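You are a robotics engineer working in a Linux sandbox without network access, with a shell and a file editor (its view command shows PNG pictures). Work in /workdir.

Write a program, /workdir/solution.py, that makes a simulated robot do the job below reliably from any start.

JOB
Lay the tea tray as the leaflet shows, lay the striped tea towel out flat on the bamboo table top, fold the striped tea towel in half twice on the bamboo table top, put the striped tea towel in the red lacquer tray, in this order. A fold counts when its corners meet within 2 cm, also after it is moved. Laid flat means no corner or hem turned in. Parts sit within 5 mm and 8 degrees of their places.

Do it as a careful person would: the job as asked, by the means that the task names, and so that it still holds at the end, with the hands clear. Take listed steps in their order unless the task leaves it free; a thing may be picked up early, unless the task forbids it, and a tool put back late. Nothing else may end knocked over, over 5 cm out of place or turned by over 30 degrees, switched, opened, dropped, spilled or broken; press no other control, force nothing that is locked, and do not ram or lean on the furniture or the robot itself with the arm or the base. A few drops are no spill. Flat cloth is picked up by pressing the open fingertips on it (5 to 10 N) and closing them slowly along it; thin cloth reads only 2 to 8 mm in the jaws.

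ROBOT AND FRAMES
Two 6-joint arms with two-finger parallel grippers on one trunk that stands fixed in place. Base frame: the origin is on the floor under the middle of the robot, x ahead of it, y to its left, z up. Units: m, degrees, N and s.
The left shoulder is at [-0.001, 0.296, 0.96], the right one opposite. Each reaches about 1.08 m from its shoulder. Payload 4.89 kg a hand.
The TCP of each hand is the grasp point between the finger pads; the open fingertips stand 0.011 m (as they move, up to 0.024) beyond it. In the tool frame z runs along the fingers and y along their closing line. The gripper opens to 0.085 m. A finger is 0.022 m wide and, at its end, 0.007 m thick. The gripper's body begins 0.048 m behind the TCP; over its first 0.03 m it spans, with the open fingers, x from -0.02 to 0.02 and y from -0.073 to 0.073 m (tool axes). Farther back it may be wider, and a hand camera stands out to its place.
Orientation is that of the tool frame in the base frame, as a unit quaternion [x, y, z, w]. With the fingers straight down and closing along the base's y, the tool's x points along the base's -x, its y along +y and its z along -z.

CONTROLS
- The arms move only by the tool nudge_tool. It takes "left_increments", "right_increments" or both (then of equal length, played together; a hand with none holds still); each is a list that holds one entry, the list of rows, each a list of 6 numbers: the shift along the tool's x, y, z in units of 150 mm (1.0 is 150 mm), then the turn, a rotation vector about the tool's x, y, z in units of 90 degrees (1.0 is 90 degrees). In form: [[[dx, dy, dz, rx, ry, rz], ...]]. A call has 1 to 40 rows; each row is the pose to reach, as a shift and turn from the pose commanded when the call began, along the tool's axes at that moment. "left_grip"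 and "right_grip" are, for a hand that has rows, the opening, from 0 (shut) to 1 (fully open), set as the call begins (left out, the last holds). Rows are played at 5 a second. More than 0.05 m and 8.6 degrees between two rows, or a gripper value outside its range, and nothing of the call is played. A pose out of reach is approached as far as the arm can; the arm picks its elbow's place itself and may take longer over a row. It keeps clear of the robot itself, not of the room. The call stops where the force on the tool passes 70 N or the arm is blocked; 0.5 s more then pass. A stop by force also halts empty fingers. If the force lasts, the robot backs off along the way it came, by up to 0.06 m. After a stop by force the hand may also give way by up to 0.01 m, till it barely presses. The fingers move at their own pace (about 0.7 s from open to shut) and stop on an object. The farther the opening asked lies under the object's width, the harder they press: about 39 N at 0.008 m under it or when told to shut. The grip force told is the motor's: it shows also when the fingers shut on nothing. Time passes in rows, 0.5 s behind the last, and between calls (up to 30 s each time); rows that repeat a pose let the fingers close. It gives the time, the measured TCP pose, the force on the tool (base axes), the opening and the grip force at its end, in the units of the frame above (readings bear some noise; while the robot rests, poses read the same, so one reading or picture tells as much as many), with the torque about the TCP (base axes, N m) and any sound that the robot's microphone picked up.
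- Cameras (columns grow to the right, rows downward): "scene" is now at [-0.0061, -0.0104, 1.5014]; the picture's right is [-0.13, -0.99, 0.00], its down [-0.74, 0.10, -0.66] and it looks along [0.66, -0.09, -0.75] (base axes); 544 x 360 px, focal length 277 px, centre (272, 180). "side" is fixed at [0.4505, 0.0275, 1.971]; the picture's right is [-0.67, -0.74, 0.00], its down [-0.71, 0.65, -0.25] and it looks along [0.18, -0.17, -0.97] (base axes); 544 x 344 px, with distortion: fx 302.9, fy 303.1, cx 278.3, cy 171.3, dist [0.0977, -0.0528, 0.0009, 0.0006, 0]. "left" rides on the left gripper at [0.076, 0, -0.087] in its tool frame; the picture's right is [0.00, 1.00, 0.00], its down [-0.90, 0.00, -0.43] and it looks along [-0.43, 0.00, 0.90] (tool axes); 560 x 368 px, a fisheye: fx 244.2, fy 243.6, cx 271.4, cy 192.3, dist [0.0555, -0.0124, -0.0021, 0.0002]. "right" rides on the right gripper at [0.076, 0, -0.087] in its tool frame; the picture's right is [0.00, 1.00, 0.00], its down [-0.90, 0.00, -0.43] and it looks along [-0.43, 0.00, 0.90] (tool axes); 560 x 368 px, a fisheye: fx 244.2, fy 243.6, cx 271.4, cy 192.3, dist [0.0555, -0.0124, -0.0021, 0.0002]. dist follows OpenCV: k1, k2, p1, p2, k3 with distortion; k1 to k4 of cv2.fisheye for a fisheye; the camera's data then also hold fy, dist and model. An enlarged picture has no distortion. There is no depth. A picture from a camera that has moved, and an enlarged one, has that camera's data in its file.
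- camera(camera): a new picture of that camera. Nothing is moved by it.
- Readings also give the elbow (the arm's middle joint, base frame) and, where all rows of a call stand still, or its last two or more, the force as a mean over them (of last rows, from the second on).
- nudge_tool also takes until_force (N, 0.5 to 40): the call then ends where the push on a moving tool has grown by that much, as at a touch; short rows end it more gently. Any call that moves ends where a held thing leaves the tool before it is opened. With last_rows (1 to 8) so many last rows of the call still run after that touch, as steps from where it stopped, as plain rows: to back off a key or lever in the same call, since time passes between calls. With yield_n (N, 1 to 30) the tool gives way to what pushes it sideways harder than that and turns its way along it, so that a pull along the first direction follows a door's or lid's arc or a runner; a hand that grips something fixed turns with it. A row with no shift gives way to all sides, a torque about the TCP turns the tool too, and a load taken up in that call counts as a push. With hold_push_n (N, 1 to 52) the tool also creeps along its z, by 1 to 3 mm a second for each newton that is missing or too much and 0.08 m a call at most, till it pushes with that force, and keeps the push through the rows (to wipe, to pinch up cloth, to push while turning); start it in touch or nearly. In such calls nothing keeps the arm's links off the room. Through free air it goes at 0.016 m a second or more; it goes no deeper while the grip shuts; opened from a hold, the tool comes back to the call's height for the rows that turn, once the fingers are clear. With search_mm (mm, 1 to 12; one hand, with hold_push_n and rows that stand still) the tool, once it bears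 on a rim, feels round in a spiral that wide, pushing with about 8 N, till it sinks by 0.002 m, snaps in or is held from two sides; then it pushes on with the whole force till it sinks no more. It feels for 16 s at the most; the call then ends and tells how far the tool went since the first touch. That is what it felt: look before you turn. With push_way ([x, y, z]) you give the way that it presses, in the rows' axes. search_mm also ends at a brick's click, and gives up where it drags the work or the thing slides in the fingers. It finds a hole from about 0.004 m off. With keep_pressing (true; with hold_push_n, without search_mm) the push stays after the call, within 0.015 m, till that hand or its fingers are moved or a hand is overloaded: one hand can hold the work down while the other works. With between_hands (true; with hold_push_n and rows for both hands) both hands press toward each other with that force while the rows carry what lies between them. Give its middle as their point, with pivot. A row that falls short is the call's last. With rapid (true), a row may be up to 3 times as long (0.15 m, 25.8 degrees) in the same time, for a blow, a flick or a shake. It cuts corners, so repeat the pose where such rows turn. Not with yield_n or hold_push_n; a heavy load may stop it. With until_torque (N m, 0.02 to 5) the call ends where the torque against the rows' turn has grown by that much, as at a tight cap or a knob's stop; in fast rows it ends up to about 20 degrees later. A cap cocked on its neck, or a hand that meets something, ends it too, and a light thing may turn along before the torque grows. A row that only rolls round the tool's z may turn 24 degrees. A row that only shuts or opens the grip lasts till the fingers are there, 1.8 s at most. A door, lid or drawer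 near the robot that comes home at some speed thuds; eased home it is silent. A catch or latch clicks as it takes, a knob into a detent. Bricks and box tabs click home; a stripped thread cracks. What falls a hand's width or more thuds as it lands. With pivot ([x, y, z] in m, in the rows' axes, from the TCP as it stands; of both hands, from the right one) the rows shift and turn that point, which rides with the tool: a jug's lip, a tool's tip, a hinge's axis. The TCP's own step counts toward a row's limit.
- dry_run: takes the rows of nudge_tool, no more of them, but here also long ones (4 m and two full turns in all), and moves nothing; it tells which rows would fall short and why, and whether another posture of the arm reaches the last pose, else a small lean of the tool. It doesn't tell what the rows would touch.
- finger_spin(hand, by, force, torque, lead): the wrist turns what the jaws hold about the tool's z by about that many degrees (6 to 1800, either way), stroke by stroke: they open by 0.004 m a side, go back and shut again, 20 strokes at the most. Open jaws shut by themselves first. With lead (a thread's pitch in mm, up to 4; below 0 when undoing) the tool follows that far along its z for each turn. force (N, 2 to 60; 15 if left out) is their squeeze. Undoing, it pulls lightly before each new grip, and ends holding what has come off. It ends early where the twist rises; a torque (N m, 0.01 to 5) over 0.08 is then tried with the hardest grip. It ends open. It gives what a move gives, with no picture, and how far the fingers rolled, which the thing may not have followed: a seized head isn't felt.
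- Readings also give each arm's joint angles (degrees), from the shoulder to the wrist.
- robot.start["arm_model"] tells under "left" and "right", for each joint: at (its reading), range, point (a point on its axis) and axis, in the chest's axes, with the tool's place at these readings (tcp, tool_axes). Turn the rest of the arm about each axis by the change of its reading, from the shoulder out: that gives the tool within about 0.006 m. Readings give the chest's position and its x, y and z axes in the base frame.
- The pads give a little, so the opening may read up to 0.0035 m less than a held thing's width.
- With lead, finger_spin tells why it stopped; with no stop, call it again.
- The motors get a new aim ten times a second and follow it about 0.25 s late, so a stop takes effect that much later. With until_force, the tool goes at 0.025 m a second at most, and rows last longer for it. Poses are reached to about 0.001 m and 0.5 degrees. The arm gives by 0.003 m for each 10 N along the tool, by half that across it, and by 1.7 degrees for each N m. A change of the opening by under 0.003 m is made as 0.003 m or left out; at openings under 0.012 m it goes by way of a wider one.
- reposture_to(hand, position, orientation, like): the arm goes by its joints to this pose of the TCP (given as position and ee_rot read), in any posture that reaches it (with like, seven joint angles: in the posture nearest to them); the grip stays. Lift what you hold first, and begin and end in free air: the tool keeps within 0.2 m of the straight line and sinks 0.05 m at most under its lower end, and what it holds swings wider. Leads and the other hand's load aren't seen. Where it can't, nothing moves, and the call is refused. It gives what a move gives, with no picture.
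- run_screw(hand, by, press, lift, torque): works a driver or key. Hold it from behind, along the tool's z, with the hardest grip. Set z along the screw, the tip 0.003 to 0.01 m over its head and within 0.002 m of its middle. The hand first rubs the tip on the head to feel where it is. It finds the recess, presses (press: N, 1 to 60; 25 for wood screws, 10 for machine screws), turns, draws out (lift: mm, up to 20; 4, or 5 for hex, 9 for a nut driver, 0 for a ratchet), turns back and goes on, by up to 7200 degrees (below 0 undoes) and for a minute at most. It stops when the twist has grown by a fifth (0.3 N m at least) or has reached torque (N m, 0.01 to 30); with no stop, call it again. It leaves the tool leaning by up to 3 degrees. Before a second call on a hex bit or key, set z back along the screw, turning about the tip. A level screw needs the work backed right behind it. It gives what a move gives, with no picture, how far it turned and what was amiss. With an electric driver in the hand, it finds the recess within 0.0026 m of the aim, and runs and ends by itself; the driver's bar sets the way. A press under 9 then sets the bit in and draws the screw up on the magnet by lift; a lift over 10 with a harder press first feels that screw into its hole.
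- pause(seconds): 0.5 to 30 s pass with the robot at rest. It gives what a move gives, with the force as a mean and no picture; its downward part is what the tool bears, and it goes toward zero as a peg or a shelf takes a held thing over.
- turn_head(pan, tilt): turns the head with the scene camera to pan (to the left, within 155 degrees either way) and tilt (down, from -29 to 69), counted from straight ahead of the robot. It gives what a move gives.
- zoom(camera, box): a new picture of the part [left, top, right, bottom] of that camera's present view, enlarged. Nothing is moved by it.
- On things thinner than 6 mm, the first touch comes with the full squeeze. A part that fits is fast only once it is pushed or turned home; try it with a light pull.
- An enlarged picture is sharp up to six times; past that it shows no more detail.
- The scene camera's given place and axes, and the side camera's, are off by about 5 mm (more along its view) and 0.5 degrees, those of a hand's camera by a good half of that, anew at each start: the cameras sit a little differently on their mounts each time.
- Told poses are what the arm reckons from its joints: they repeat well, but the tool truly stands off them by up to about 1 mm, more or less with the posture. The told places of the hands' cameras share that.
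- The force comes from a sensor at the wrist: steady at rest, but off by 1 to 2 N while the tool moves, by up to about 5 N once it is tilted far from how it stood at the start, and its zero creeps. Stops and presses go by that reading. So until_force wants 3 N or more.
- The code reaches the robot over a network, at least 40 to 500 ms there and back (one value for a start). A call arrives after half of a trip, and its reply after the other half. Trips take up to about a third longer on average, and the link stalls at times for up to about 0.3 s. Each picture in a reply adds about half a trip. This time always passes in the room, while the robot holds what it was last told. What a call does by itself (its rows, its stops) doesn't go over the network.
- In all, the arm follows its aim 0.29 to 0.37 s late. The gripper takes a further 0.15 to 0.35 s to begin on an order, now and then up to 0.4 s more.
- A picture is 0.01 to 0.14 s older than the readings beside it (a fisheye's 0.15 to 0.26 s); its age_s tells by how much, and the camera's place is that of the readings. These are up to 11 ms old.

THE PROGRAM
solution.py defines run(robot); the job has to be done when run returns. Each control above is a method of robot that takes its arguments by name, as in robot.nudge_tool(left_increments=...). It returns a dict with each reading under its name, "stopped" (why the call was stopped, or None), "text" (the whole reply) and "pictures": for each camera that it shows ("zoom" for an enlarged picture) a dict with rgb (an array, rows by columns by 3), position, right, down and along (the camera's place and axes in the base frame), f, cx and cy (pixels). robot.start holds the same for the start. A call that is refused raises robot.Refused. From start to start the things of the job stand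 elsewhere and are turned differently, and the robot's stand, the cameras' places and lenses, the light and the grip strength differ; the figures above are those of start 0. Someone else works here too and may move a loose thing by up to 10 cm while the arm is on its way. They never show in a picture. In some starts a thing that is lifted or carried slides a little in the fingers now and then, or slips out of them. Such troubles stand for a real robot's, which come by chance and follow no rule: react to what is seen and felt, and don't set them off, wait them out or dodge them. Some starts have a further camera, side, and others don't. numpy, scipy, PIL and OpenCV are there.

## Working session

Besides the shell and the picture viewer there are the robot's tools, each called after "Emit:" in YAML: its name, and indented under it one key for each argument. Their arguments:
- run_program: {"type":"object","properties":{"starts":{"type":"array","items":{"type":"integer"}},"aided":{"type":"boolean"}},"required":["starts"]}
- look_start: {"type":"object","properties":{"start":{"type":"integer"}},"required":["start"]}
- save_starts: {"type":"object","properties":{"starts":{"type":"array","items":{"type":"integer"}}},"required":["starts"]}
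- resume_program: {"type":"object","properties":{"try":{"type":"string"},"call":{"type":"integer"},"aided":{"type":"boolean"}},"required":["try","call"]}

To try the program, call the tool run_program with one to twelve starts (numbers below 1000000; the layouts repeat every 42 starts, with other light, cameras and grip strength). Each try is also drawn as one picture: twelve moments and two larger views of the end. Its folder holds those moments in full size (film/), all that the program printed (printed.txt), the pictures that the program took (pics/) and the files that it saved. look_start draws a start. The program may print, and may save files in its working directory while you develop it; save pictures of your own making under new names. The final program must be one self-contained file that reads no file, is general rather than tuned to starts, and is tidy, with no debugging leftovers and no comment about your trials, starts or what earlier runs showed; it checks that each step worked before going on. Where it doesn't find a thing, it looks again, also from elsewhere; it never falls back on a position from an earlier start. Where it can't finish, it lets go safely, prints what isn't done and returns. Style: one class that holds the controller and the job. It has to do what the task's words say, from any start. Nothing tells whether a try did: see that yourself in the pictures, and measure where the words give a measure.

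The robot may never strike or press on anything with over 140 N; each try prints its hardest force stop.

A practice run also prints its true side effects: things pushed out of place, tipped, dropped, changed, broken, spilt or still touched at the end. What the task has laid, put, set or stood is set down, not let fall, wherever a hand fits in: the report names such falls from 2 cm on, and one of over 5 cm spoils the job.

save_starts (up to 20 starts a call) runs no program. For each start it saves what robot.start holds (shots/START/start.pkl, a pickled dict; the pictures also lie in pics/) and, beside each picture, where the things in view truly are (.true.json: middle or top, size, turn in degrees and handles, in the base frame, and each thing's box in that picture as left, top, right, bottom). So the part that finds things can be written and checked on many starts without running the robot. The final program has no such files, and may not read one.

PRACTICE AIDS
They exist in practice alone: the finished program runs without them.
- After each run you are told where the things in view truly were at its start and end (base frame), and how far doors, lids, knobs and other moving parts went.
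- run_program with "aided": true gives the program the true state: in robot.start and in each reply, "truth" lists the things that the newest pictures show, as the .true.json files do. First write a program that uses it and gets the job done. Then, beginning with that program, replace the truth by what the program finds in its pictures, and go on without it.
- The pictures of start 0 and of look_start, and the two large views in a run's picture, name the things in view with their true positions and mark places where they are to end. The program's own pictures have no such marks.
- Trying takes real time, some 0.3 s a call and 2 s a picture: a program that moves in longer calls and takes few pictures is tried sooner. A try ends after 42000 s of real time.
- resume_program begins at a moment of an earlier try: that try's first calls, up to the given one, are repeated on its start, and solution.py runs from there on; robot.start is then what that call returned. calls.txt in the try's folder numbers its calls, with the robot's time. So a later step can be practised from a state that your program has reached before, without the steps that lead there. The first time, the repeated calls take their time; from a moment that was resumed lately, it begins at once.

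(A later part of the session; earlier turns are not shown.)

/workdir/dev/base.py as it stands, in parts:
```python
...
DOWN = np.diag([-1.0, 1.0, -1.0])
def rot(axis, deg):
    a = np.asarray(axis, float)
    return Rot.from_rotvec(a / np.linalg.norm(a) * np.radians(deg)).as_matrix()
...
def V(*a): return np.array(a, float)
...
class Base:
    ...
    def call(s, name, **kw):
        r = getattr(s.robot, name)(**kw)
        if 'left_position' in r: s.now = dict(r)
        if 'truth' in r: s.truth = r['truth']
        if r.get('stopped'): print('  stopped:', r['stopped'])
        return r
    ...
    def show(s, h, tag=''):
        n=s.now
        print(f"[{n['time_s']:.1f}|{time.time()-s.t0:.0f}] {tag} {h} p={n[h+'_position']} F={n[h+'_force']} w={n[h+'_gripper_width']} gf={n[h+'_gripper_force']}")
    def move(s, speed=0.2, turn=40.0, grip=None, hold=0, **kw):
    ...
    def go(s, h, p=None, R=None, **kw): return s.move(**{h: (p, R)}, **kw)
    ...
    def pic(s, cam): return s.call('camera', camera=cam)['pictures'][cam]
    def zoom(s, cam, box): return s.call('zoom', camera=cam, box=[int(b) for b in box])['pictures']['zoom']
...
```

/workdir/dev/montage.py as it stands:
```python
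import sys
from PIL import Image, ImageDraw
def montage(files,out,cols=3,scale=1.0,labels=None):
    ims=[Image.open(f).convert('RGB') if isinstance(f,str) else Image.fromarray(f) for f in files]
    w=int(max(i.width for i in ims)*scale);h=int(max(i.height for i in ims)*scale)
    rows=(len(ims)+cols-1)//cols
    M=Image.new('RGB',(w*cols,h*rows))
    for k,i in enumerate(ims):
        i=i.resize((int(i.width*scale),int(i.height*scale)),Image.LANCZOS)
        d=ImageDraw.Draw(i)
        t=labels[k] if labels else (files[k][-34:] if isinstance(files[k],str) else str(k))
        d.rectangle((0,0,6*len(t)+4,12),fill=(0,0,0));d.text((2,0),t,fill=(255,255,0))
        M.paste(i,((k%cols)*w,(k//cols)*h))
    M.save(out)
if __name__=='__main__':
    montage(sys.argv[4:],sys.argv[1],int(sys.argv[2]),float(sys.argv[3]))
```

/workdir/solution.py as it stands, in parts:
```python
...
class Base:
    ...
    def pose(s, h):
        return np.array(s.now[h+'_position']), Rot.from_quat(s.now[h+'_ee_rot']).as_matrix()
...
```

```bash
cd /workdir
cat > dev/arm.py <<'E'
class Arm:
    """Kinematics of one arm from the robot's own arm model."""
    def __init__(s, model, chest):
        keep = [i for i, a in enumerate(model['axis']) if np.linalg.norm(a) > 0.5]
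        s.keep = keep
        s.at = np.array(model['at'])[keep]
        s.range = np.array(model['range'])[keep]
        s.point = np.array(model['point'])[keep] + chest
        s.axis = np.array(model['axis'])[keep]
        s.axis /= np.linalg.norm(s.axis, axis=1)[:, None]
        s.tcp = np.array(model['tcp']) + chest
        s.R = np.array(model['tool_axes']).T
    def fk(s, q):
        R, t = np.eye(3), np.zeros(3)
        pts, axes = [], []
        for p, a, d in zip(s.point, s.axis, np.radians(q - s.at)):
            pts.append(R @ p + t); axes.append(R @ a)
            J = cv2.Rodrigues(a * d)[0]
            t = t + R @ (p - J @ p); R = R @ J
        return R @ s.tcp + t, R @ s.R, np.array(pts), np.array(axes)
    def ik(s, p, R, q):
        q = np.array(q, float)
        for _ in range(60):
            c, C, pts, axes = s.fk(q)
            e = np.r_[p - c, 0.3 * cv2.Rodrigues(R @ C.T)[0].ravel()]
            if np.linalg.norm(e) < 3e-4: return q
            J = np.vstack([np.cross(axes, c - pts).T, 0.3 * axes.T])
            d = np.degrees(np.linalg.solve(J.T @ J + 1e-4 * np.eye(6), J.T @ e))
            q = np.clip(q + d * min(1, 15 / np.abs(d).max()), s.range[:, 0], s.range[:, 1])
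        return None
E
cat > dev/t1.py <<'E'
exec(open('dev/base.py').read()); exec(open('dev/arm.py').read())
st=pickle.load(open('shots/2/start.pkl','rb'))
A={h:Arm(st['arm_model'][h],np.array(st['chest position'])) for h in ('left','right')}
a=A['right']
R1=rot(Z,60)@rot(Y,-65)@DOWN
rv=Rot.from_matrix(R1@DOWN.T).as_rotvec()
R=Rot.from_rotvec(rv*0.72).as_matrix()@DOWN
q=a.ik(V(.472,-.3456,1.0126),R,a.at); print(q); print(a.fk(q)[2])
for h in A:
  for z,tilt in ((.765,0),(.765,30),(1.0,0),(1.15,0),(1.15,30),(1.25,45)):
    print(h,z,tilt)
    for x in np.arange(.95,.39,-.1):
        row=''
        for y in np.arange(.3,-.61,-.05):
            d=V(x,y,0)-A[h].point[0]; ang=np.degrees(np.arctan2(d[1],d[0]))
            q=A[h].ik(V(x,y,z),rot(Z,ang)@rot(Y,-tilt)@DOWN,A[h].at)
            row+='  . ' if q is None else f'{q[2]:4.0f}'
        print(f'{x:.2f}',row)
E
python3 dev/t1.py
```

```text
[-38.2531 -24.8529 141.0382 117.7023  42.1599 -78.3277]
[[ 0.06   -0.4199  0.9598]
 [ 0.1455 -0.3116  0.9598]
 [-0.0759 -0.3039  1.3454]
 [ 0.2003 -0.5216  1.1724]
 [ 0.279  -0.4219  1.1724]
 [ 0.4047 -0.4267  1.1079]]
left 0.765 0
0.95   30  25  17  .   .   .   .   .   .   .   .   .   .   .   .   .   .   .   . 
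0.85   65  63  59  55  49  42  32  14  .   .   .   .   .   .   .   .   .   .   . 
0.75   88  86  83  79  75  69  63  55  45  32  .   .   .   .   .   .   .   .   . 
0.65  107 104 102  98  94  89  83  76  68  59  48  33  .   .   .   .   .   .   . 
0.55  123 121 118 114 110 104  99  92  85  77  67  56  42  20  .   .   .   .   . 
0.45  139 136 132 128 123 118 112 105  98  90  81  71  60  45  24  .   .   .   . 
left 0.765 30
0.95   68  65  63  59  54  48  41  30  11  .   .   .   .   .   .   .   .   .   . 
0.85   90  88  86  82  79  74  68  62  54  44  31  .   .   .   .   .   .   .   . 
0.75  109 107 104 101  97  93  88  82  76  68  60  49  35   3  .   .   .   .   . 
0.65  125 123 121 118 114 109 104  99  92  86  78  69  59  46  28  .   .   .   . 
0.55  141 139 136 132 128 123 118 112 106  99  92  83  74  64  51  34  .   .   . 
0.45  157 154 150 146 141 136 130 124 117 110 103  95  86  76  65  52  34  .   . 
left 1.0 0
0.95   .   .   .   .   .   .   .   .   .   .   .   .   .   .   .   .   .   .   . 
0.85   49  46  42  36  28  12  .   .   .   .   .   .   .   .   .   .   .   .   . 
0.75   74  72  69  65  60  54  46  36  20  .   .   .   .   .   .   .   .   .   . 
0.65   93  91  88  85  80  75  69  62  53  42  25  .   .   .   .   .   .   .   . 
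0.55  108 106 104 100  96  91  85  79  71  62  52  38  14  .   .   .   .   .   . 
0.45  121 119 116 113 108 103  98  91  84  76  67  56  42  21  .   .   .   .   . 
left 1.15 0
0.95   .   .   .   .   .   .   .   .   .   .   .   .   .   .   .   .   .   .   . 
0.85   12  .   .   .   .   .   .   .   .   .   .   .   .   .   .   .   .   .   . 
0.75   54  51  47  42  35  24  .   .   .   .   .   .   .   .   .   .   .   .   . 
0.65   74  72  69  65  61  55  47  37  22  .   .   .   .   .   .   .   .   .   . 
0.55   90  88  85  82  77  72  66  59  50  38  20  .   .   .   .   .   .   .   . 
0.45  101 100  97  94  90  85  79  73  65  56  45  29  .   .   .   .   .   .   . 
left 1.15 30
0.95   42  39  34  28  18  .   .   .   .   .   .   .   .   .   .   .   .   .   . 
0.85   68  66  64  60  56  50  43  33  18  .   .   .   .   .   .   .   .   .   . 
0.75   87  86  83  80  76  72  67  60  52  43  29  .   .   .   .   .   .   .   . 
0.65  102 101  98  95  92  88  83  78  71  64  55  44  28  .   .   .   .   .   . 
0.55  114 113 111 108 104 101  96  91  85  78  70  61  50  36   7  .   .   .   . 
0.45  123 122 120 117 114 110 106 101  95  89  82  73  64  53  38  10  .   .   . 
left 1.25 45
0.95   46  43  39  34  27  15  .   .   .   .   .   .   .   .   .   .   .   .   . 
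0.85   70  68  66  63  58  53  47  39  27  .   .   .   .   .   .   .   .   .   . 
0.75   88  86  84  81  78  73  68  63  55  47  35  16  .   .   .   .   .   .   . 
0.65  102 100  98  95  92  88  84  79  73  66  58  47  34   5  .   .   .   .   . 
0.55  112 111 109 107 104 100  96  91  86  79  72  64  54  41  21  .   .   .   . 
0.45  119 118 117 115 112 109 105 100  95  89  83  75  66  56  43  23  .   .   . 
right 0.765 0
0.95   .   .   .   .   .   .   .   .   .   .   17  25  30  33  34  34  32  29  24
0.85   .   .   .   .   .   14  32  42  49  55  59  63  65  67  67  67  66  65  62
0.75   .   .   .   32  45  55  63  69  75  79  83  86  88  89  90  90  89  87  85
0.65   .   33  48  59  68  76  83  89  94  98 102 104 107 108 109 109 108 106 104
0.55   42  56  67  77  85  92  99 104 110 114 118 121 123 125 126 125 125 123 120
0.45   60  71  81  90  98 105 112 118 123 128 132 136 139 141 142 141 140 138 135
right 0.765 30
0.95   .   .   .   .   11  30  41  48  54  59  63  65  68  69  70  69  69  67  65
0.85   .   .   31  44  54  62  68  74  79  82  86  88  90  91  92  92  91  90  88
0.75   35  49  60  68  76  82  88  93  97 101 104 107 109 110 110 110 110 108 106
0.65   59  69  78  86  92  99 104 109 114 118 121 123 125 127 127 127 126 125 123
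0.55   74  83  92  99 106 112 118 123 128 132 136 139 141 143 143 143 142 141 138
0.45   86  95 103 110 117 124 130 136 141 146 150 154 157 159 160 160 158 156 153
right 1.0 0
0.95   .   .   .   .   .   .   .   .   .   .   .   .   .   .   .   .   .   .   . 
0.85   .   .   .   .   .   .   .   12  28  36  42  46  49  51  52  52  51  49  45
0.75   .   .   .   .   20  36  46  54  60  65  69  72  74  76  76  76  75  74  72
0.65   .   .   26  42  53  62  69  75  80  85  88  91  93  94  95  95  94  93  90
0.55   14  38  52  62  71  79  85  91  96 100 104 106 108 110 110 110 110 108 106
0.45   42  56  67  76  84  92  98 103 108 113 116 119 121 123 123 123 123 121 119
right 1.15 0
0.95   .   .   .   .   .   .   .   .   .   .   .   .   .   .   .   .   .   .   . 
0.85   .   .   .   .   .   .   .   .   .   .   .   .   12  18  20  20  17  10  . 
0.75   .   .   .   .   .   .   .   24  35  42  47  51  54  55  56  56  55  53  50
0.65   .   .   .   .   22  37  47  55  61  65  69  72  74  76  76  76  76  74  72
0.55   .   .   20  38  50  59  66  72  77  82  85  88  90  91  92  92  91  89  87
0.45   .   29  45  56  65  73  79  85  90  94  97 100 101 103 103 103 102 101  99
right 1.15 30
0.95   .   .   .   .   .   .   .   .   18  28  34  39  42  44  44  44  43  41  38
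0.85   .   .   .   .   18  33  43  50  56  60  64  67  68  70  70  70  70  68  66
0.75   .   .   29  43  52  60  67  72  76  80  83  86  87  88  89  89  88  87  85
0.65   28  44  55  64  71  78  83  88  92  96  98 101 102 103 104 104 103 102 100
0.55   50  61  70  78  85  91  96 101 104 108 111 113 114 115 116 116 115 114 112
0.45   64  73  82  89  95 101 106 110 114 117 120 122 123 124 124 124 124 123 121
right 1.25 45
0.95   .   .   .   .   .   .   .   15  27  34  39  43  46  47  48  48  47  45  43
0.85   .   .   .   .   27  39  47  53  58  63  66  68  70  71  72  72  71  70  68
0.75   .   16  35  47  55  63  68  73  78  81  84  86  88  89  89  89  89  87  86
0.65   34  47  58  66  73  79  84  88  92  95  98 100 102 103 103 103 102 101 100
0.55   54  64  72  79  86  91  96 100 104 107 109 111 112 113 113 113 113 112 110
0.45   66  75  83  89  95 100 105 109 112 115 117 118 119 120 120 120 120 119 118
```

```bash
cd /workdir; cat > dev/e2.py <<'E'
def run(robot):
    s=Base(robot)
    a=Arm(robot.start['arm_model']['right'],np.array(robot.start['chest position']))
    def rep(tag):
        s.show('right',tag); q=np.array(s.now['right_joint angles'])[a.keep]; print(q, a.fk(q)[2][2:].round(3).tolist())
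    for x in (0.5,0.73):
        s.go('right',V(x,-.38,0.87),DOWN)
        s.go('right',V(x,-.55,0.87),speed=0.03); rep('wall')
        s.go('right',V(x,-.38,0.87),DOWN)
    s.go('right',V(.74,-.42,0.90),rot(X,-10)@DOWN); rep('tray')
    s.zoom('right',[150,0,390,240])
    s.go('right',V(.45,-.30,1.0),DOWN)
    # low side view with left hand
    R=rot(Z,-80)@rot(Y,-50)@DOWN
    s.move(right=(V(.3,-.38,1.1),DOWN))
    s.go('left',V(.45,-.2,0.95),R); s.go('left',V(.45,-.40,0.83),R); s.show('left')
    s.pic('left'); s.zoom('left',[150,60,470,260])
E
cat dev/base.py dev/arm.py dev/e2.py > solution.py
```

```text
(no output)
```

Emit:
run_program:
  starts: [2]
  aided: true

```text
start 2: the program ran to its end; ended at 26 s after 14 calls; force stops 0; side effects: none; picture: runs/005_start2/film.png
truly, at the start (base frame, m): clay teapot middle [0.604, -0.494, 0.767], turned -87.0 degrees; teapot lid middle [0.499, -0.543, 0.754], turned -34.0 degrees; small tea cup middle [0.503, -0.316, 0.756], turned -95.0 degrees; small tea cup middle [0.572, -0.367, 0.756], turned -180.0 degrees; small tea cup middle [0.616, -0.247, 0.756], turned -159.0 degrees; striped tea towel middle [0.78, -0.132, 0.759], its own corners [[0.768, -0.012, 0.741], [0.74, -0.129, 0.742], [0.78, -0.25, 0.741], [0.836, -0.078, 0.76]], 22% lying open; bamboo table top top [0.784, -0.12, 0.74], turned -90.0 degrees; towel tray top [0.639, 0.199, 0.744], turned -103.0 degrees; red lacquer tray middle [0.639, 0.199, 0.749], turned -103.0 degrees; tea tray middle [0.734, -0.435, 0.751], turned -90.0 degrees
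truly, at the end (base frame, m): clay teapot middle [0.604, -0.494, 0.767], turned -87.0 degrees; teapot lid middle [0.499, -0.543, 0.754], turned -34.0 degrees; small tea cup middle [0.503, -0.316, 0.756], turned -95.0 degrees; small tea cup middle [0.572, -0.367, 0.756], turned -180.0 degrees; small tea cup middle [0.616, -0.247, 0.756], turned -159.0 degrees; striped tea towel middle [0.78, -0.132, 0.759], its own corners [[0.768, -0.012, 0.741], [0.74, -0.129, 0.742], [0.78, -0.25, 0.741], [0.836, -0.078, 0.76]], 22% lying open; bamboo table top top [0.784, -0.12, 0.74], turned -90.0 degrees; tea tray middle [0.734, -0.435, 0.751], turned -90.0 degrees
  stopped: stopped in row 15 (right hand): the arm was blocked (forearm on something outside); the commanded pose is now the measured one
[6.0|11] wall right p=[0.4999, -0.4401, 0.869] F=[-0.1, -1.1, -1.1] w=0.0853 gf=0.1
[-20.3   5.1 128.8 133.9  90.1 -20.7] [[0.098, -0.427, 1.383], [0.363, -0.524, 1.111], [0.407, -0.405, 1.111], [0.5, -0.44, 1.011]]
  stopped: stopped in row 12 (right hand): the arm was blocked (forearm on something outside); the commanded pose is now the measured one
[13.8|22] wall right p=[0.7291, -0.4189, 0.8703] F=[0.0, -0.1, -0.8] w=0.0853 gf=0.0
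[-11.4  31.9  90.2 122.   90.2 -12.2] [[0.282, -0.457, 1.321], [0.607, -0.523, 1.112], [0.632, -0.399, 1.112], [0.73, -0.419, 1.012]]
[16.6|26] tray right p=[0.7403, -0.4194, 0.8994] F=[-0.6, -0.2, 0.5] w=0.0853 gf=0.1
[ -7.9  31.6  87.  120.2  99.5  -8.1] [[0.282, -0.444, 1.322], [0.622, -0.491, 1.134], [0.64, -0.365, 1.134], [0.739, -0.396, 1.038]]
[25.9|40]  left p=[0.4503, -0.3996, 0.8302] F=[2.2, -1.2, 3.4] w=0.0853 gf=0.2
```

```bash
cd /workdir
ls runs/005_start2/pics/*.png; python3 dev/montage.py view/m.jpg 3 1.1 $(ls runs/005_start2/pics/*.png | grep -v 000_)
```

```text
runs/005_start2/pics/000_left.png
runs/005_start2/pics/000_right.png
runs/005_start2/pics/000_scene.png
runs/005_start2/pics/000_side.png
runs/005_start2/pics/010_zoom.png
runs/005_start2/pics/017_left.png
runs/005_start2/pics/018_zoom.png
```

View /workdir/view/m.jpg

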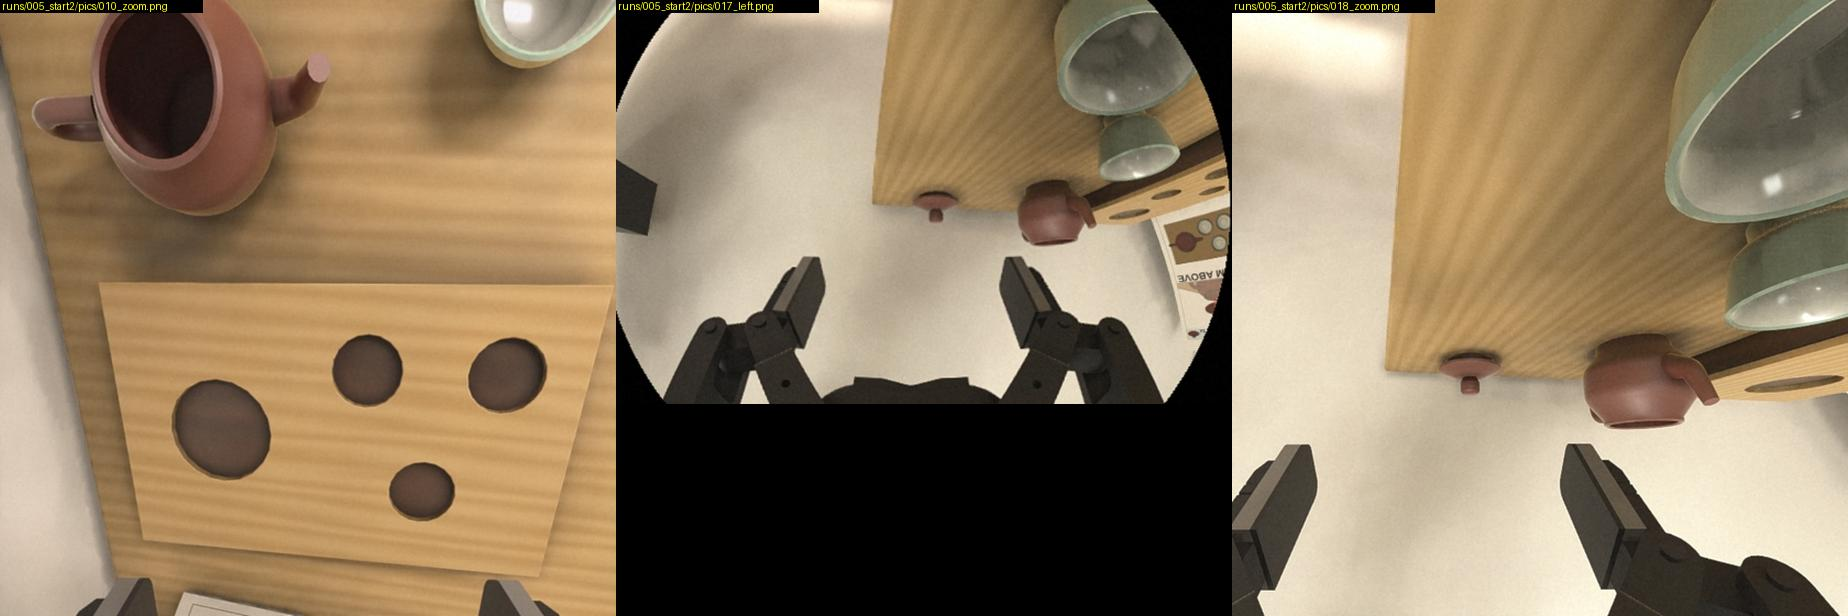

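```bash
cd /workdir; mkdir -p src; cat > src/00_head.py <<'E'
"""Lay the tea tray, then spread the tea towel, fold it twice and put it in the red tray."""
import cv2
import numpy as np
from scipy import ndimage, optimize
from scipy.spatial.transform import Rotation

X, Y, Z = np.eye(3)
HANDS = ("left", "right")
E
cat > src/10_geom.py <<'E'


def vec(*parts):
    return np.hstack(parts).astype(float)


def norm(v):
    return np.linalg.norm(v, axis=-1)


def unit(v):
    return np.asarray(v, float) / max(norm(v), 1e-9)


def heading(v):
    return np.degrees(np.arctan2(v[1], v[0]))


def towards(degrees):
    return np.stack([np.cos(np.radians(degrees)), np.sin(np.radians(degrees))], -1)


def wrap(degrees, period=360.0):
    return (degrees + period / 2) % period - period / 2


def rot(axis, degrees):
    return cv2.Rodrigues(unit(axis) * np.radians(degrees))[0]


def rotvec(R):
    return Rotation.from_matrix(R).as_rotvec()


def down(yaw=0.0, lean=0.0):
    """Fingers down, turned by yaw, their tips swung away from the camera's side by lean."""
    return rot(Z, yaw) @ rot(Y, -lean) @ np.diag([-1.0, 1.0, -1.0])


def fingertip(opening):
    """How far the fingertips stand beyond the TCP."""
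    return np.sqrt(0.055 ** 2 - (opening / 2 - 0.006) ** 2) - 0.030


def finger_sections(opening):
    """Cross-sections (z, half width, inner y, outer y) of a finger, from its tip back."""
    tip, y = fingertip(opening), opening / 2
    return [(tip, 0.011, y, y + 0.007), (tip - 0.037, 0.0135, y, y + 0.017),
            (tip - 0.05, 0.02, y - 0.008, y + 0.03), (-0.078, 0.02, 0.0, 0.073)]
E
cat > src/20_vision.py <<'E'


def project(pic, points):
    """Pixels at which a picture shows points of the base frame."""
    d = np.asarray(points, float) - pic["position"]
    x, y, z = d @ pic["right"], d @ pic["down"], d @ pic["along"]
    if pic.get("model") == "fisheye":
        r = np.maximum(np.hypot(x, y), 1e-9)
        t = np.minimum(np.arctan2(r, z), 1.5)
        scale = t * (1 + sum(k * t ** (2 * i + 2) for i, k in enumerate(pic["dist"]))) / r
    else:
        scale = 1 / np.maximum(z, 1e-3)
    return np.stack([pic["cx"] + pic["f"] * x * scale,
                     pic["cy"] + pic.get("fy", pic["f"]) * y * scale], -1) - 0.5


def unhidden(pic, tcp, R, opening):
    """Mask of a hand camera's pixels that show the room and not the hand itself."""
    mask = np.ones(pic["rgb"].shape[:2], np.uint8)
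    if pic.get("model") == "fisheye":
        mask = cv2.circle(mask * 0, (int(pic["cx"]), int(pic["cy"])), int(1.08 * pic["f"]), 1, -1)
    sections = finger_sections(opening)
    blocks = [[(a * (x + 0.001), side * y, z + 0.002) for z, x, y0, y1 in pair
               for a in (-1, 1) for y in (y0 - 0.003, y1 + 0.004)]
              for side in (-1, 1) for pair in zip(sections, sections[1:])]
    blocks.append([(x, y, z) for x in (-0.032, 0.034) for y in (-0.04, 0.04) for z in (-0.056, -0.08)])
    for block in blocks:
        pixels = np.clip(project(pic, tcp + np.array(block) @ R.T), -1e4, 1e4)
        cv2.fillConvexPoly(mask, cv2.convexHull(pixels.astype(np.int32)), 0)
    return mask


def wood_colour(rgb, mask):
    """The bamboo's colour in a picture: the reference for all other colours in it."""
    c = rgb[::3, ::3][mask[::3, ::3] > 0].astype(np.float32) + 1
    r, g, b = c.T
    wood = (r > 70) & (g / r > 0.6) & (g / r < 0.95) & (b / g < 0.8)
    return np.median(c[wood] if wood.sum() > 50 else c, axis=0)


def sample(pic, points):
    """Colours (as multiples of the bamboo's) at a 2-D array of points, and which of them are in view."""
    uv = np.clip(project(pic, points), -1e4, 1e4).astype(np.float32)
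    seen = cv2.remap(pic["mask"], uv, None, cv2.INTER_NEAREST) > 0
    return cv2.remap(pic["tone"], uv, None, cv2.INTER_LINEAR, borderMode=cv2.BORDER_REPLICATE), seen


def grid(centre, half, step, z):
    """A level grid of points; its first index runs along x, its second along y."""
    hx, hy = (np.round(np.broadcast_to(half, 2) / step)).astype(int)
    x, y = np.mgrid[-hx:hx + 1, -hy:hy + 1] * step
    return np.stack([x + centre[0], y + centre[1], np.full(x.shape, z)], -1)
E
cat > dev/util.py <<'E'
import glob, json, pickle, sys
sys.path.insert(0,'/workdir/dev')
from montage import montage
from PIL import Image
for f in sorted(glob.glob('/workdir/src/[0-3]*.py')): exec(compile(open(f).read(),f,'exec'))
np.set_printoptions(precision=4, suppress=True, linewidth=200)
def truth(i):
    T={}
    for f in glob.glob(f'/workdir/shots/{i}/pics/*.true.json'):
        for t in json.load(open(f))['things']: T[t['name'],tuple(t.get('centre',t.get('top')))]=t
    return list(T.values())
def prep(pic):
    pic['tone']=(pic['rgb'].astype(np.float32)+1)/wood_colour(pic['rgb'],pic['mask']); return pic
def startpic(i,h):
    st=pickle.load(open(f'/workdir/shots/{i}/start.pkl','rb')); pic=st['pictures'][h]
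    pic['mask']=unhidden(pic,np.array(st[h+'_position']),Rotation.from_quat(st[h+'_ee_rot']).as_matrix(),st[h+'_gripper_width']) if h!='scene' else np.ones(pic['rgb'].shape[:2],np.uint8)
    return prep(pic)
def filepic(f):
    pic={k:(np.array(v) if isinstance(v,list) else v) for k,v in json.load(open(f.replace('.png','.json'))).items()}
    pic['rgb']=np.array(Image.open(f).convert('RGB')); pic['mask']=np.ones(pic['rgb'].shape[:2],np.uint8)
    return prep(pic)
def disp(tone,seen=None):
    im=np.clip(tone*np.array([190,150,95]),0,255).astype(np.uint8)
    if seen is not None: im[~seen]=im[~seen]//2+np.array([60,0,60],np.uint8)
    return im
def flip(im): return np.ascontiguousarray(im[::-1,::-1])
E
cat > dev/t2.py <<'E'
exec(open('dev/util.py').read())
ims=[]
for i in range(32):
    p=startpic(i,'right'); w=wood_colour(p['rgb'],p['mask']); w2=wood_colour(*[startpic(i,'left')[k] for k in ('rgb','mask')])
    print(i,w,(w[1]/w[0]).round(2),(w[2]/w[1]).round(2),w2,end=' | ' if i%2==0 else '\n')
    t,s=sample(p,grid((.65,-.25),(.3,.5),.002,.74)); ims.append(flip(disp(t,s)))
montage(ims[:12],'view/m.jpg',3)
E
python3 dev/t2.py
```

```text
0 [208. 165. 109.] 0.79 0.66 [155. 133.  91.] | 1 [190. 150. 101.] 0.79 0.67 [203. 165. 112.]
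2 [200. 158. 105.] 0.79 0.66 [194. 154.  99.] | 3 [164. 133.  89.] 0.81 0.67 [164. 135.  90.]
4 [139. 124.  90.] 0.89 0.73 [151. 122.  81.] | 5 [188. 146.  97.] 0.78 0.66 [198. 155. 104.]
6 [195.5 161.  108. ] 0.82 0.67 [187. 156. 107.] | 7 [189. 154. 107.] 0.81 0.69 [189. 155. 104.]
8 [201. 167. 117.] 0.83 0.7 [162. 138.  97.] | 9 [157. 122.  80.] 0.78 0.66 [164. 126.  82.]
10 [192. 153. 109.] 0.8 0.71 [182. 151. 109.] | 11 [193. 147.  96.] 0.76 0.65 [180. 145.  98.]
12 [153. 126.  86.] 0.82 0.68 [144. 119.  79.] | 13 [204. 157. 106.] 0.77 0.68 [178. 140.  94.]
14 [155. 126.  85.] 0.81 0.67 [156. 128.  90.] | 15 [180. 148. 102.] 0.82 0.69 [183. 150. 100.]
16 [200. 162. 113.] 0.81 0.7 [184. 155. 108.] | 17 [160. 129.  87.] 0.81 0.67 [167.  141.5  99. ]
18 [212. 182. 127.] 0.86 0.7 [182. 150. 101.] | 19 [198. 168. 119.] 0.85 0.71 [204. 171. 114.]
20 [233. 201. 146.] 0.86 0.73 [189. 162. 113.] | 21 [189. 151.  97.] 0.8 0.64 [203. 158. 101.]
22 [176. 144.  97.] 0.82 0.67 [162. 129.  86.] | 23 [181. 154. 112.] 0.85 0.73 [203. 168. 120.]
24 [194. 144.  91.] 0.74 0.63 [183. 136.  85.] | 25 [185. 155. 109.] 0.84 0.7 [193. 166. 117.]
26 [135. 102.  67.] 0.76 0.66 [138.5 107.   68. ] | 27 [190. 154. 101.] 0.81 0.66 [195. 159. 106.]
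28 [145. 121.  84.] 0.83 0.69 [142. 116.  79.] | 29 [156. 117.  75.] 0.75 0.64 [193. 147.  95.]
30 [197. 159. 105.] 0.81 0.66 [177. 139.  89.] | 31 [194. 160. 113.] 0.82 0.71 [185. 148. 101.]
```

View /workdir/view/m.jpg

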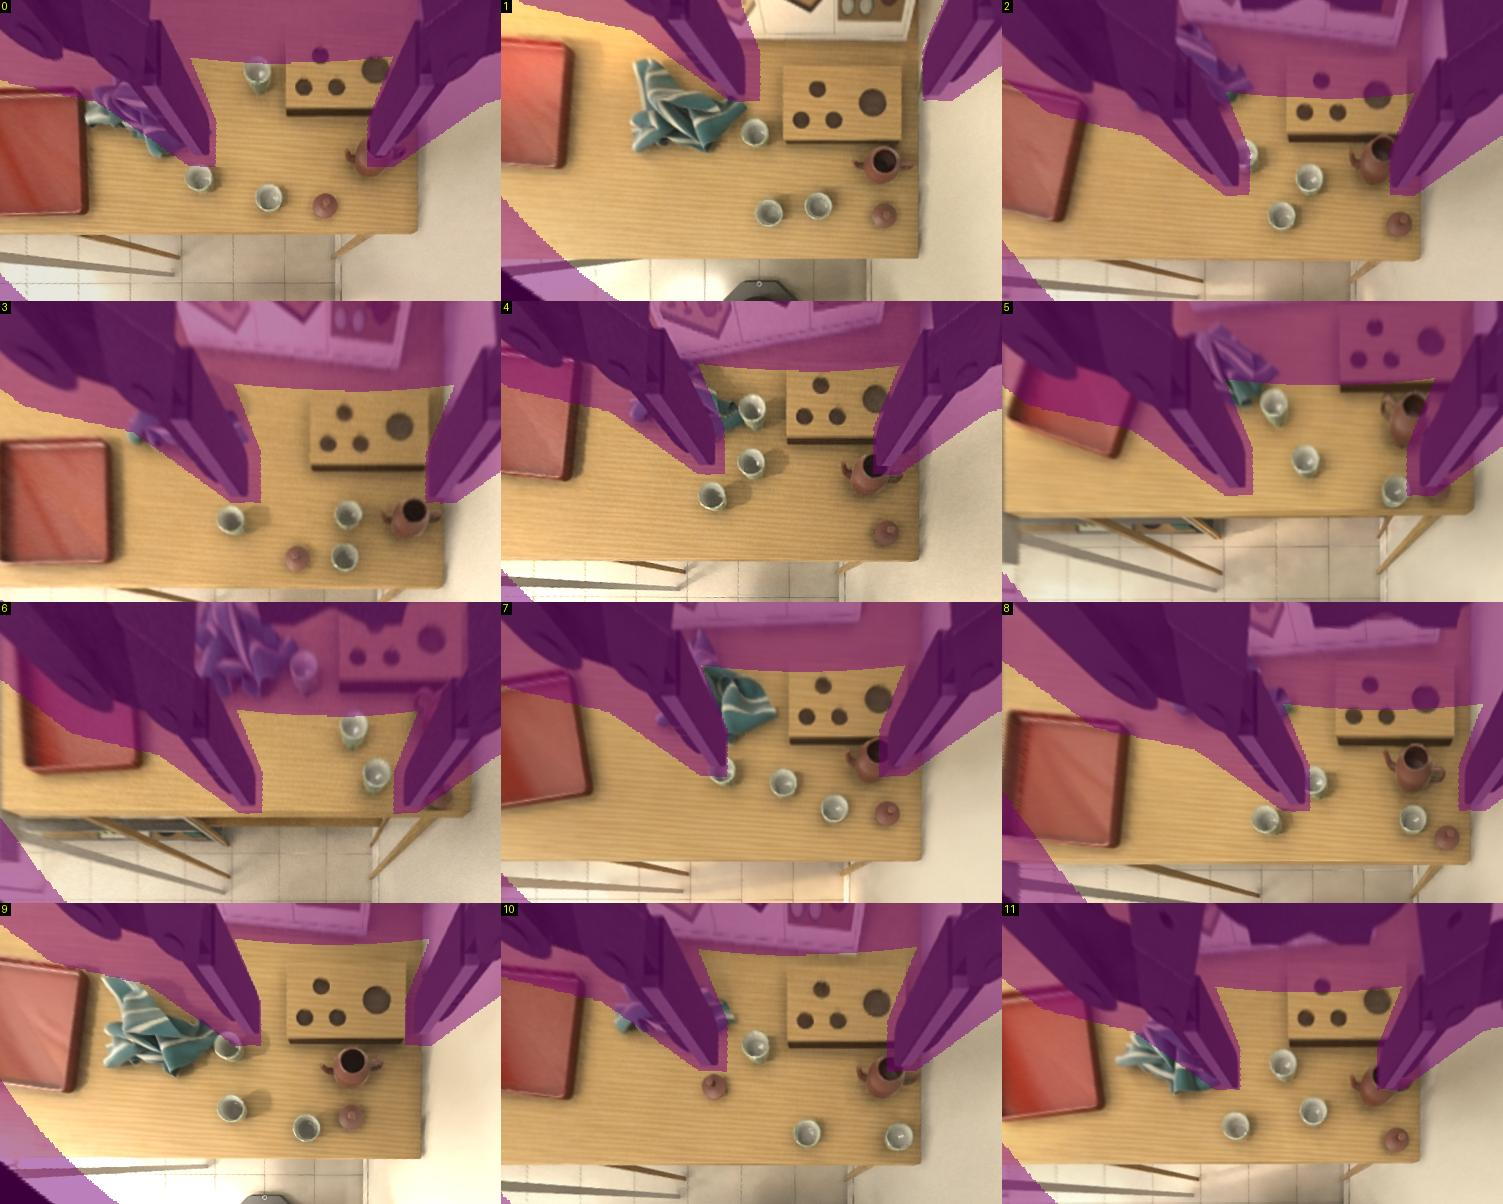

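```bash
cd /workdir; python3 - <<'E'
s=open('src/10_geom.py').read()
a=s.index('def down('); b=s.index('def fingertip')
s=s[:a]+'''def pose(position, yaw=0.0, lean=(0.0, 0.0)):
    """A hand's pose: TCP, turn about the vertical, and the level way (degrees) the fingertips swing."""
    return vec(position, yaw, lean)


def axes(p):
    """The tool's axes at a pose."""
    swing = cv2.Rodrigues(np.radians([p[5], -p[4], 0.0]))[0]
    return swing @ rot(Z, p[3]) @ np.diag([-1.0, 1.0, -1.0])


def pose_of(position, R):
    lean = unit(R[:2, 2]) * np.degrees(np.arccos(np.clip(-R[2, 2], -1, 1)))
    turn = axes(pose(position, 0.0, lean)).T @ R
    return pose(position, -heading(turn[:2, 0]), lean)


def arm_chain(model, chest):
    """The moving joints of an arm, in the base frame."""
    keep = [i for i, a in enumerate(model["axis"]) if norm(a) > 0.5]
    return {"keep": keep, "at": np.array(model["at"])[keep], "range": np.array(model["range"])[keep],
            "point": np.array(model["point"])[keep] + chest, "axis": [unit(model["axis"][i]) for i in keep],
            "tcp": np.array(model["tcp"]) + chest, "axes": np.array(model["tool_axes"]).T}


def forward(arm, joints):
    """TCP, tool axes, joint points and joint axes of an arm."""
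    R, t, points, ways = np.eye(3), np.zeros(3), [], []
    for p, a, angle in zip(arm["point"], arm["axis"], np.radians(joints - arm["at"])):
        points.append(R @ p + t)
        ways.append(R @ a)
        turn = cv2.Rodrigues(a * angle)[0]
        t, R = t + R @ (p - turn @ p), R @ turn
    return R @ arm["tcp"] + t, R @ arm["axes"], np.array(points), np.array(ways)


def inverse(arm, p, joints):
    """Joint angles for a pose, well inside their ranges and near the given ones, or None."""
    R, low, high = axes(p), arm["range"][:, 0] + JOINT_MARGIN, arm["range"][:, 1] - 3
    for _ in range(30):
        tcp, now, points, ways = forward(arm, joints)
        error = vec(p[:3] - tcp, 0.3 * cv2.Rodrigues(R @ now.T)[0].ravel())
        if norm(error) < 5e-4:
            return joints
        J = np.vstack([np.cross(ways, tcp - points).T, 0.3 * ways.T])
        step = np.degrees(np.linalg.solve(J.T @ J + 1e-4 * np.eye(6), J.T @ error))
        joints = np.clip(joints + step * min(1, 30 / np.abs(step).max()), low, high)
    return None


'''+s[b:]
s=s.replace("(tip - 0.05, 0.02, y - 0.008, y + 0.03), (-0.078, 0.02, 0.0, 0.073)]","(tip - 0.05, 0.018, y, y + 0.03), (-0.078, 0.02, 0.035, 0.073)]")
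open('src/10_geom.py','w').write(s)
E
cat >> src/00_head.py <<'E'
OPEN = 0.085
JOINT_MARGIN = np.array([3, 3, 18, 3, 3, 3])
TABLE = 0.74
E
cat > src/40_ctrl.py <<'E'


class TeaJob:
    """The controller and the job. A step that can't be done raises RuntimeError."""

    def __init__(self, robot):
        self.robot = robot
        self.now = robot.start
        chest = np.array(robot.start["chest position"])
        self.arm = {h: arm_chain(robot.start["arm_model"][h], chest) for h in HANDS}
        self.mount = {h: np.zeros(6) for h in HANDS}
        self.wall = None
        self.front = None

    # ---------------------------------------------------------------- moving

    def call(self, name, **arguments):
        reply = getattr(self.robot, name)(**arguments)
        if "left_position" in reply:
            self.now = reply
        return reply

    def frame(self, hand):
        return np.array(self.now[hand + "_position"]), Rotation.from_quat(self.now[hand + "_ee_rot"]).as_matrix()

    def at(self, hand):
        return pose_of(*self.frame(hand))

    def opening(self, hand):
        return self.now[hand + "_gripper_width"]

    def joints(self, hand):
        return np.array(self.now[hand + "_joint angles"])[self.arm[hand]["keep"]]

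    def wall_room(self, hand, p, opening=OPEN):
        """How far arm and hand stay from the wall at a pose; None if it is out of reach."""
        arm = self.arm[hand]
        seed = arm["at"].copy()
        seed[-1] += np.sign(arm["axis"][-1][2]) * (p[3] - pose_of(arm["tcp"], arm["axes"])[3])
        joints = inverse(arm, p, seed)
        if joints is None:
            return None
        if self.wall is None:
            return np.inf
        links = forward(arm, joints)[2][2:, 1] - LINK_RADII
        return min(links.min(), (p[:3] + hand_hull(opening) @ axes(p).T)[:, 1].min()) - self.wall

    def possible(self, hand, p, opening=OPEN, margin=WALL_MARGIN):
        room = self.wall_room(hand, p, opening)
        return room is not None and room >= margin

    def leaned(self, hand, position, yaw=0.0, opening=OPEN):
        """The most upright pose at a position that is in reach and clear of the wall."""
        outward = unit(position[:2] - self.arm[hand]["point"][0][:2])
        for degrees in range(0, 56, 5):
            for way in (outward, -Y[:2], unit(outward - Y[:2])):
                p = pose(position, yaw, way * degrees)
                if self.possible(hand, p, opening):
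                    return p
        raise RuntimeError(f"the {hand} hand can't reach {np.round(position, 2)}")

    def move(self, paths, speed=0.22, turn=38.0, grip=None, hold=0, **options):
        """Leads one or both hands through lists of poses; tells why they were stopped, or None."""
        knots = {h: np.vstack([self.at(h), path]) for h, path in paths.items()}
        seconds = 1e-3
        for k in knots.values():
            d = np.diff(k, axis=0)
            swing = np.hypot(d[:, 3], norm(d[:, 4:])) + 0.3 * np.minimum(np.abs(d[:, 3]), norm(d[:, 4:]))
            seconds = np.maximum(seconds, np.maximum(norm(d[:, :3]) / speed, swing / turn))
        times = vec(0, np.cumsum(seconds))
        count = int(np.ceil(times[-1] * 5))
        steps = np.ones(1) if times[-1] < 0.1 else vec(0.5, np.ones(count - 1), 0.5)
        moments = np.cumsum(vec(steps, np.zeros(hold))) / steps.sum() * times[-1]
        rows = {h: np.stack([np.interp(moments, times, c) for c in k.T], 1) for h, k in knots.items()}
        return self.play(rows, grip, **options)

    def play(self, rows, grip=None, **options):
        for hand, poses in rows.items():
            limit = min(0.002, (self.wall_room(hand, self.at(hand), self.opening(hand)) or 0) - 0.002)
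            rooms = [self.wall_room(hand, p, self.opening(hand)) for p in poses[::-3]]
            if any(room is not None and room < limit for room in rooms):
                raise RuntimeError(f"the {hand} arm's way leads into the wall")
        count = len(next(iter(rows.values())))
        for part in np.array_split(np.arange(count), int(np.ceil(count / 40))):
            arguments = dict(options)
            for hand, poses in rows.items():
                tcp, R = self.frame(hand)
                arguments[hand + "_increments"] = [[
                    vec((p[:3] - tcp) @ R / 0.15, rotvec(R.T @ axes(p)) / (np.pi / 2)).tolist() for p in poses[part]]]
                if grip is not None:
                    arguments[hand + "_grip"] = float(np.clip(grip / OPEN, 0, 1))
            stopped = self.call("nudge_tool", **arguments)["stopped"]
            if stopped:
                return stopped
        return None

    def go(self, hand, *path, **how):
        return self.move({hand: path}, **how)

    def shifted(self, hand, by):
        return self.at(hand) + vec(by, 0, 0, 0)

    def set_grip(self, hands, opening, **how):
        return self.move({h: [self.at(h)] for h in hands}, grip=opening, **how)

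    # ---------------------------------------------------------------- looking

    def look(self, hand, at=None, radius=None):
        """A picture from a hand's camera; with a point and a radius, an enlarged one of that spot."""
        tcp, R = self.frame(hand)
        if at is None:
            pic = self.call("camera", camera=hand)["pictures"][hand]
        else:
            pic = self.call("zoom", camera=hand, box=self.zoom_box(hand, at, radius))["pictures"]["zoom"]
        pic = remounted(pic, self.mount[hand])
        pic["mask"] = unhidden(pic, tcp, R, self.opening(hand))
        pic["tone"] = (pic["rgb"].astype(np.float32) + 1) / wood_colour(pic["rgb"], pic["mask"])
        return pic

    def zoom_box(self, hand, at, radius):
        first, (tcp, R) = self.robot.start, self.frame(hand)
        wide = first["pictures"][hand]
        spot = first[hand + "_position"] + Rotation.from_quat(first[hand + "_ee_rot"]).apply((at - tcp) @ R)
        size = np.array(wide["rgb"].shape[1::-1])
        half = np.clip(wide["f"] * np.arctan(radius / norm(spot - wide["position"])), 35, size[1] / 2)
        middle = np.clip(project(wide, spot), half, size - half)
        return [int(v) for v in vec(middle - half, middle + half)]
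E
cat >> src/00_head.py <<'E'
LINK_RADII = np.array([0.07, 0.063, 0.055, 0.05])
WALL_MARGIN = 0.012
E
cat >> src/10_geom.py <<'E'


def hand_hull(opening):
    """Points on the outside of the gripper and its camera, in the tool's axes."""
    sections = np.array(finger_sections(opening))
    sections = np.vstack([np.linspace(a, b, 4) for a, b in zip(sections, sections[1:])])
    fingers = [(a * x, side * y, z) for z, x, *ys in sections for y in ys for a in (-1, 0, 1) for side in (-1, 1)]
    body = [(*0.04 * towards(a), z) for a in range(0, 360, 45) for z in (-0.08, -0.12)]
    camera = [(0.076 + x, y, -0.095 + z) for x in (-0.02, 0.03) for y in (-0.025, 0, 0.025) for z in (-0.025, 0.02)]
    return np.array(fingers + body + camera)
E
cat >> src/20_vision.py <<'E'


def remounted(pic, mount):
    """The picture with its camera shifted (m) and turned (rad) in the camera's own axes."""
    C = np.stack([pic["right"], pic["down"], pic["along"]], 1)
    right, below, along = (C @ cv2.Rodrigues(mount[3:])[0]).T
    return {**pic, "position": pic["position"] + C @ mount[:3], "right": right, "down": below, "along": along}
E
cat > dev/debug.py <<'E'


import time, pickle, traceback
np.set_printoptions(precision=4, suppress=True, linewidth=200)
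class Dev(TeaJob):
    def __init__(s, robot):
        s.t0 = time.time(); s.n = 0; s.truth = {}; s.tag = ''
        s.note(robot.start)
        super().__init__(robot)
    def note(s, r):
        names = {t['name'] for t in r.get('truth', [])}
        for n in names: s.truth[n] = [t for t in r['truth'] if t['name'] == n]
    def call(s, name, **kw):
        r = super().call(name, **kw); s.n += 1; s.note(r)
        if r.get('stopped') and 'as much as was asked' not in r['stopped']: s.log('STOP', r['stopped'])
        for k in r:
            if 'sound' in k or 'heard' in k or 'short' in k: s.log(k, r[k])
        return r
    def log(s, *a): print(f"[{s.n}|{s.now['time_s']:.0f}s|{time.time()-s.t0:.0f}]", *a)
    def look(s, hand, *a, **k):
        pic = super().look(hand, *a, **k)
        d = {k: v for k, v in pic.items() if k not in ('tone','rgb','mask')}
        d.update(png=cv2.imencode('.png',np.dstack([pic['rgb'],pic['mask']]))[1], truth=dict(s.truth), hand=hand, tag=s.tag, now={k:v for k,v in s.now.items() if k not in('pictures','truth')})
        pickle.dump(d, open(f'look{s.n:03d}.pkl', 'wb'))
        return pic
E
cat >> dev/util.py <<'E'
def lookpic(f):
    p=pickle.load(open(f,'rb')); im=cv2.imdecode(p.pop('png'),cv2.IMREAD_UNCHANGED); p['rgb']=np.ascontiguousarray(im[...,:3]); p['mask']=np.ascontiguousarray(im[...,3]); p['file']=f
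    return prep(p)
def looks(pat,tag=None):
    out=[]
    for f in sorted(glob.glob(f'/workdir/runs/{pat}/**/look*.pkl',recursive=True)):
        p=lookpic(f)
        if tag is None or p['tag']==tag: out.append(p)
    return out
E
cat > dev/e3.py <<'E'
def run(robot):
    s=Dev(robot); h='right'
    s.move({'right':[pose((.62,-.3,1.1))],'left':[pose((.55,.25,1.05))]},hold=1)
    s.tag='survey'; s.look(h)
    T=s.truth['bamboo table top'][0]['top']; s.wall=T[1]-.465; tray=vec(T[0]-.05,T[1]-.315,.763)
    sc=s.call('camera',camera='scene')['pictures']['scene']; u=project(sc,vec(T[0]+.16,T[1]-.17,.87)); s.call('zoom',camera='scene',box=[int(u[0]-66),int(u[1]-44),int(u[0]+66),int(u[1]+44)])
    s.go(h,s.leaned(h,vec(tray[0]-.1,tray[1]+.07,1.02)),hold=1); s.look(h)
    s.tag='cal'
    for yaw in (-90,0,90):
        s.go(h,s.leaned(h,tray+vec(towards(yaw)*.03,.15),yaw),hold=1); s.log(s.at(h)); s.look(h,tray,.11)
    for name,tag in (('clay teapot','pot'),('teapot lid','lid'),('small tea cup','cup')):
        c=np.array(s.truth[name][0]['centre']); s.tag=tag
        s.go(h,s.leaned(h,c+vec(0,.035,.12),90),hold=1); s.log(s.at(h)); s.look(h,c,.08 if tag=='pot' else .05)
    if abs(T[0]-.784)<.01:
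        s.tag='side'
        s.go(h,pose((.5,-.3,1.1)),pose((.25,-.3,1.25)))
        h='left'
        s.go(h,pose((.37,0,1.0),-60,towards(-60)*50),pose((.38,-.33,.80),-60,towards(-60)*55),hold=1); s.look(h)
        for name,r in (('clay teapot',.07),('teapot lid',.04),('small tea cup',.04)):
            for t in s.truth[name]: s.look(h,np.array(t['centre']),r)
E
cat > dev/mk.sh <<'E'
cd /workdir; cat src/[0-8]*.py dev/debug.py $1 > solution.py; python3 -c "import ast;ast.parse(open('solution.py').read())"
E
sh dev/mk.sh dev/e3.py
```

```text
(no output)
```

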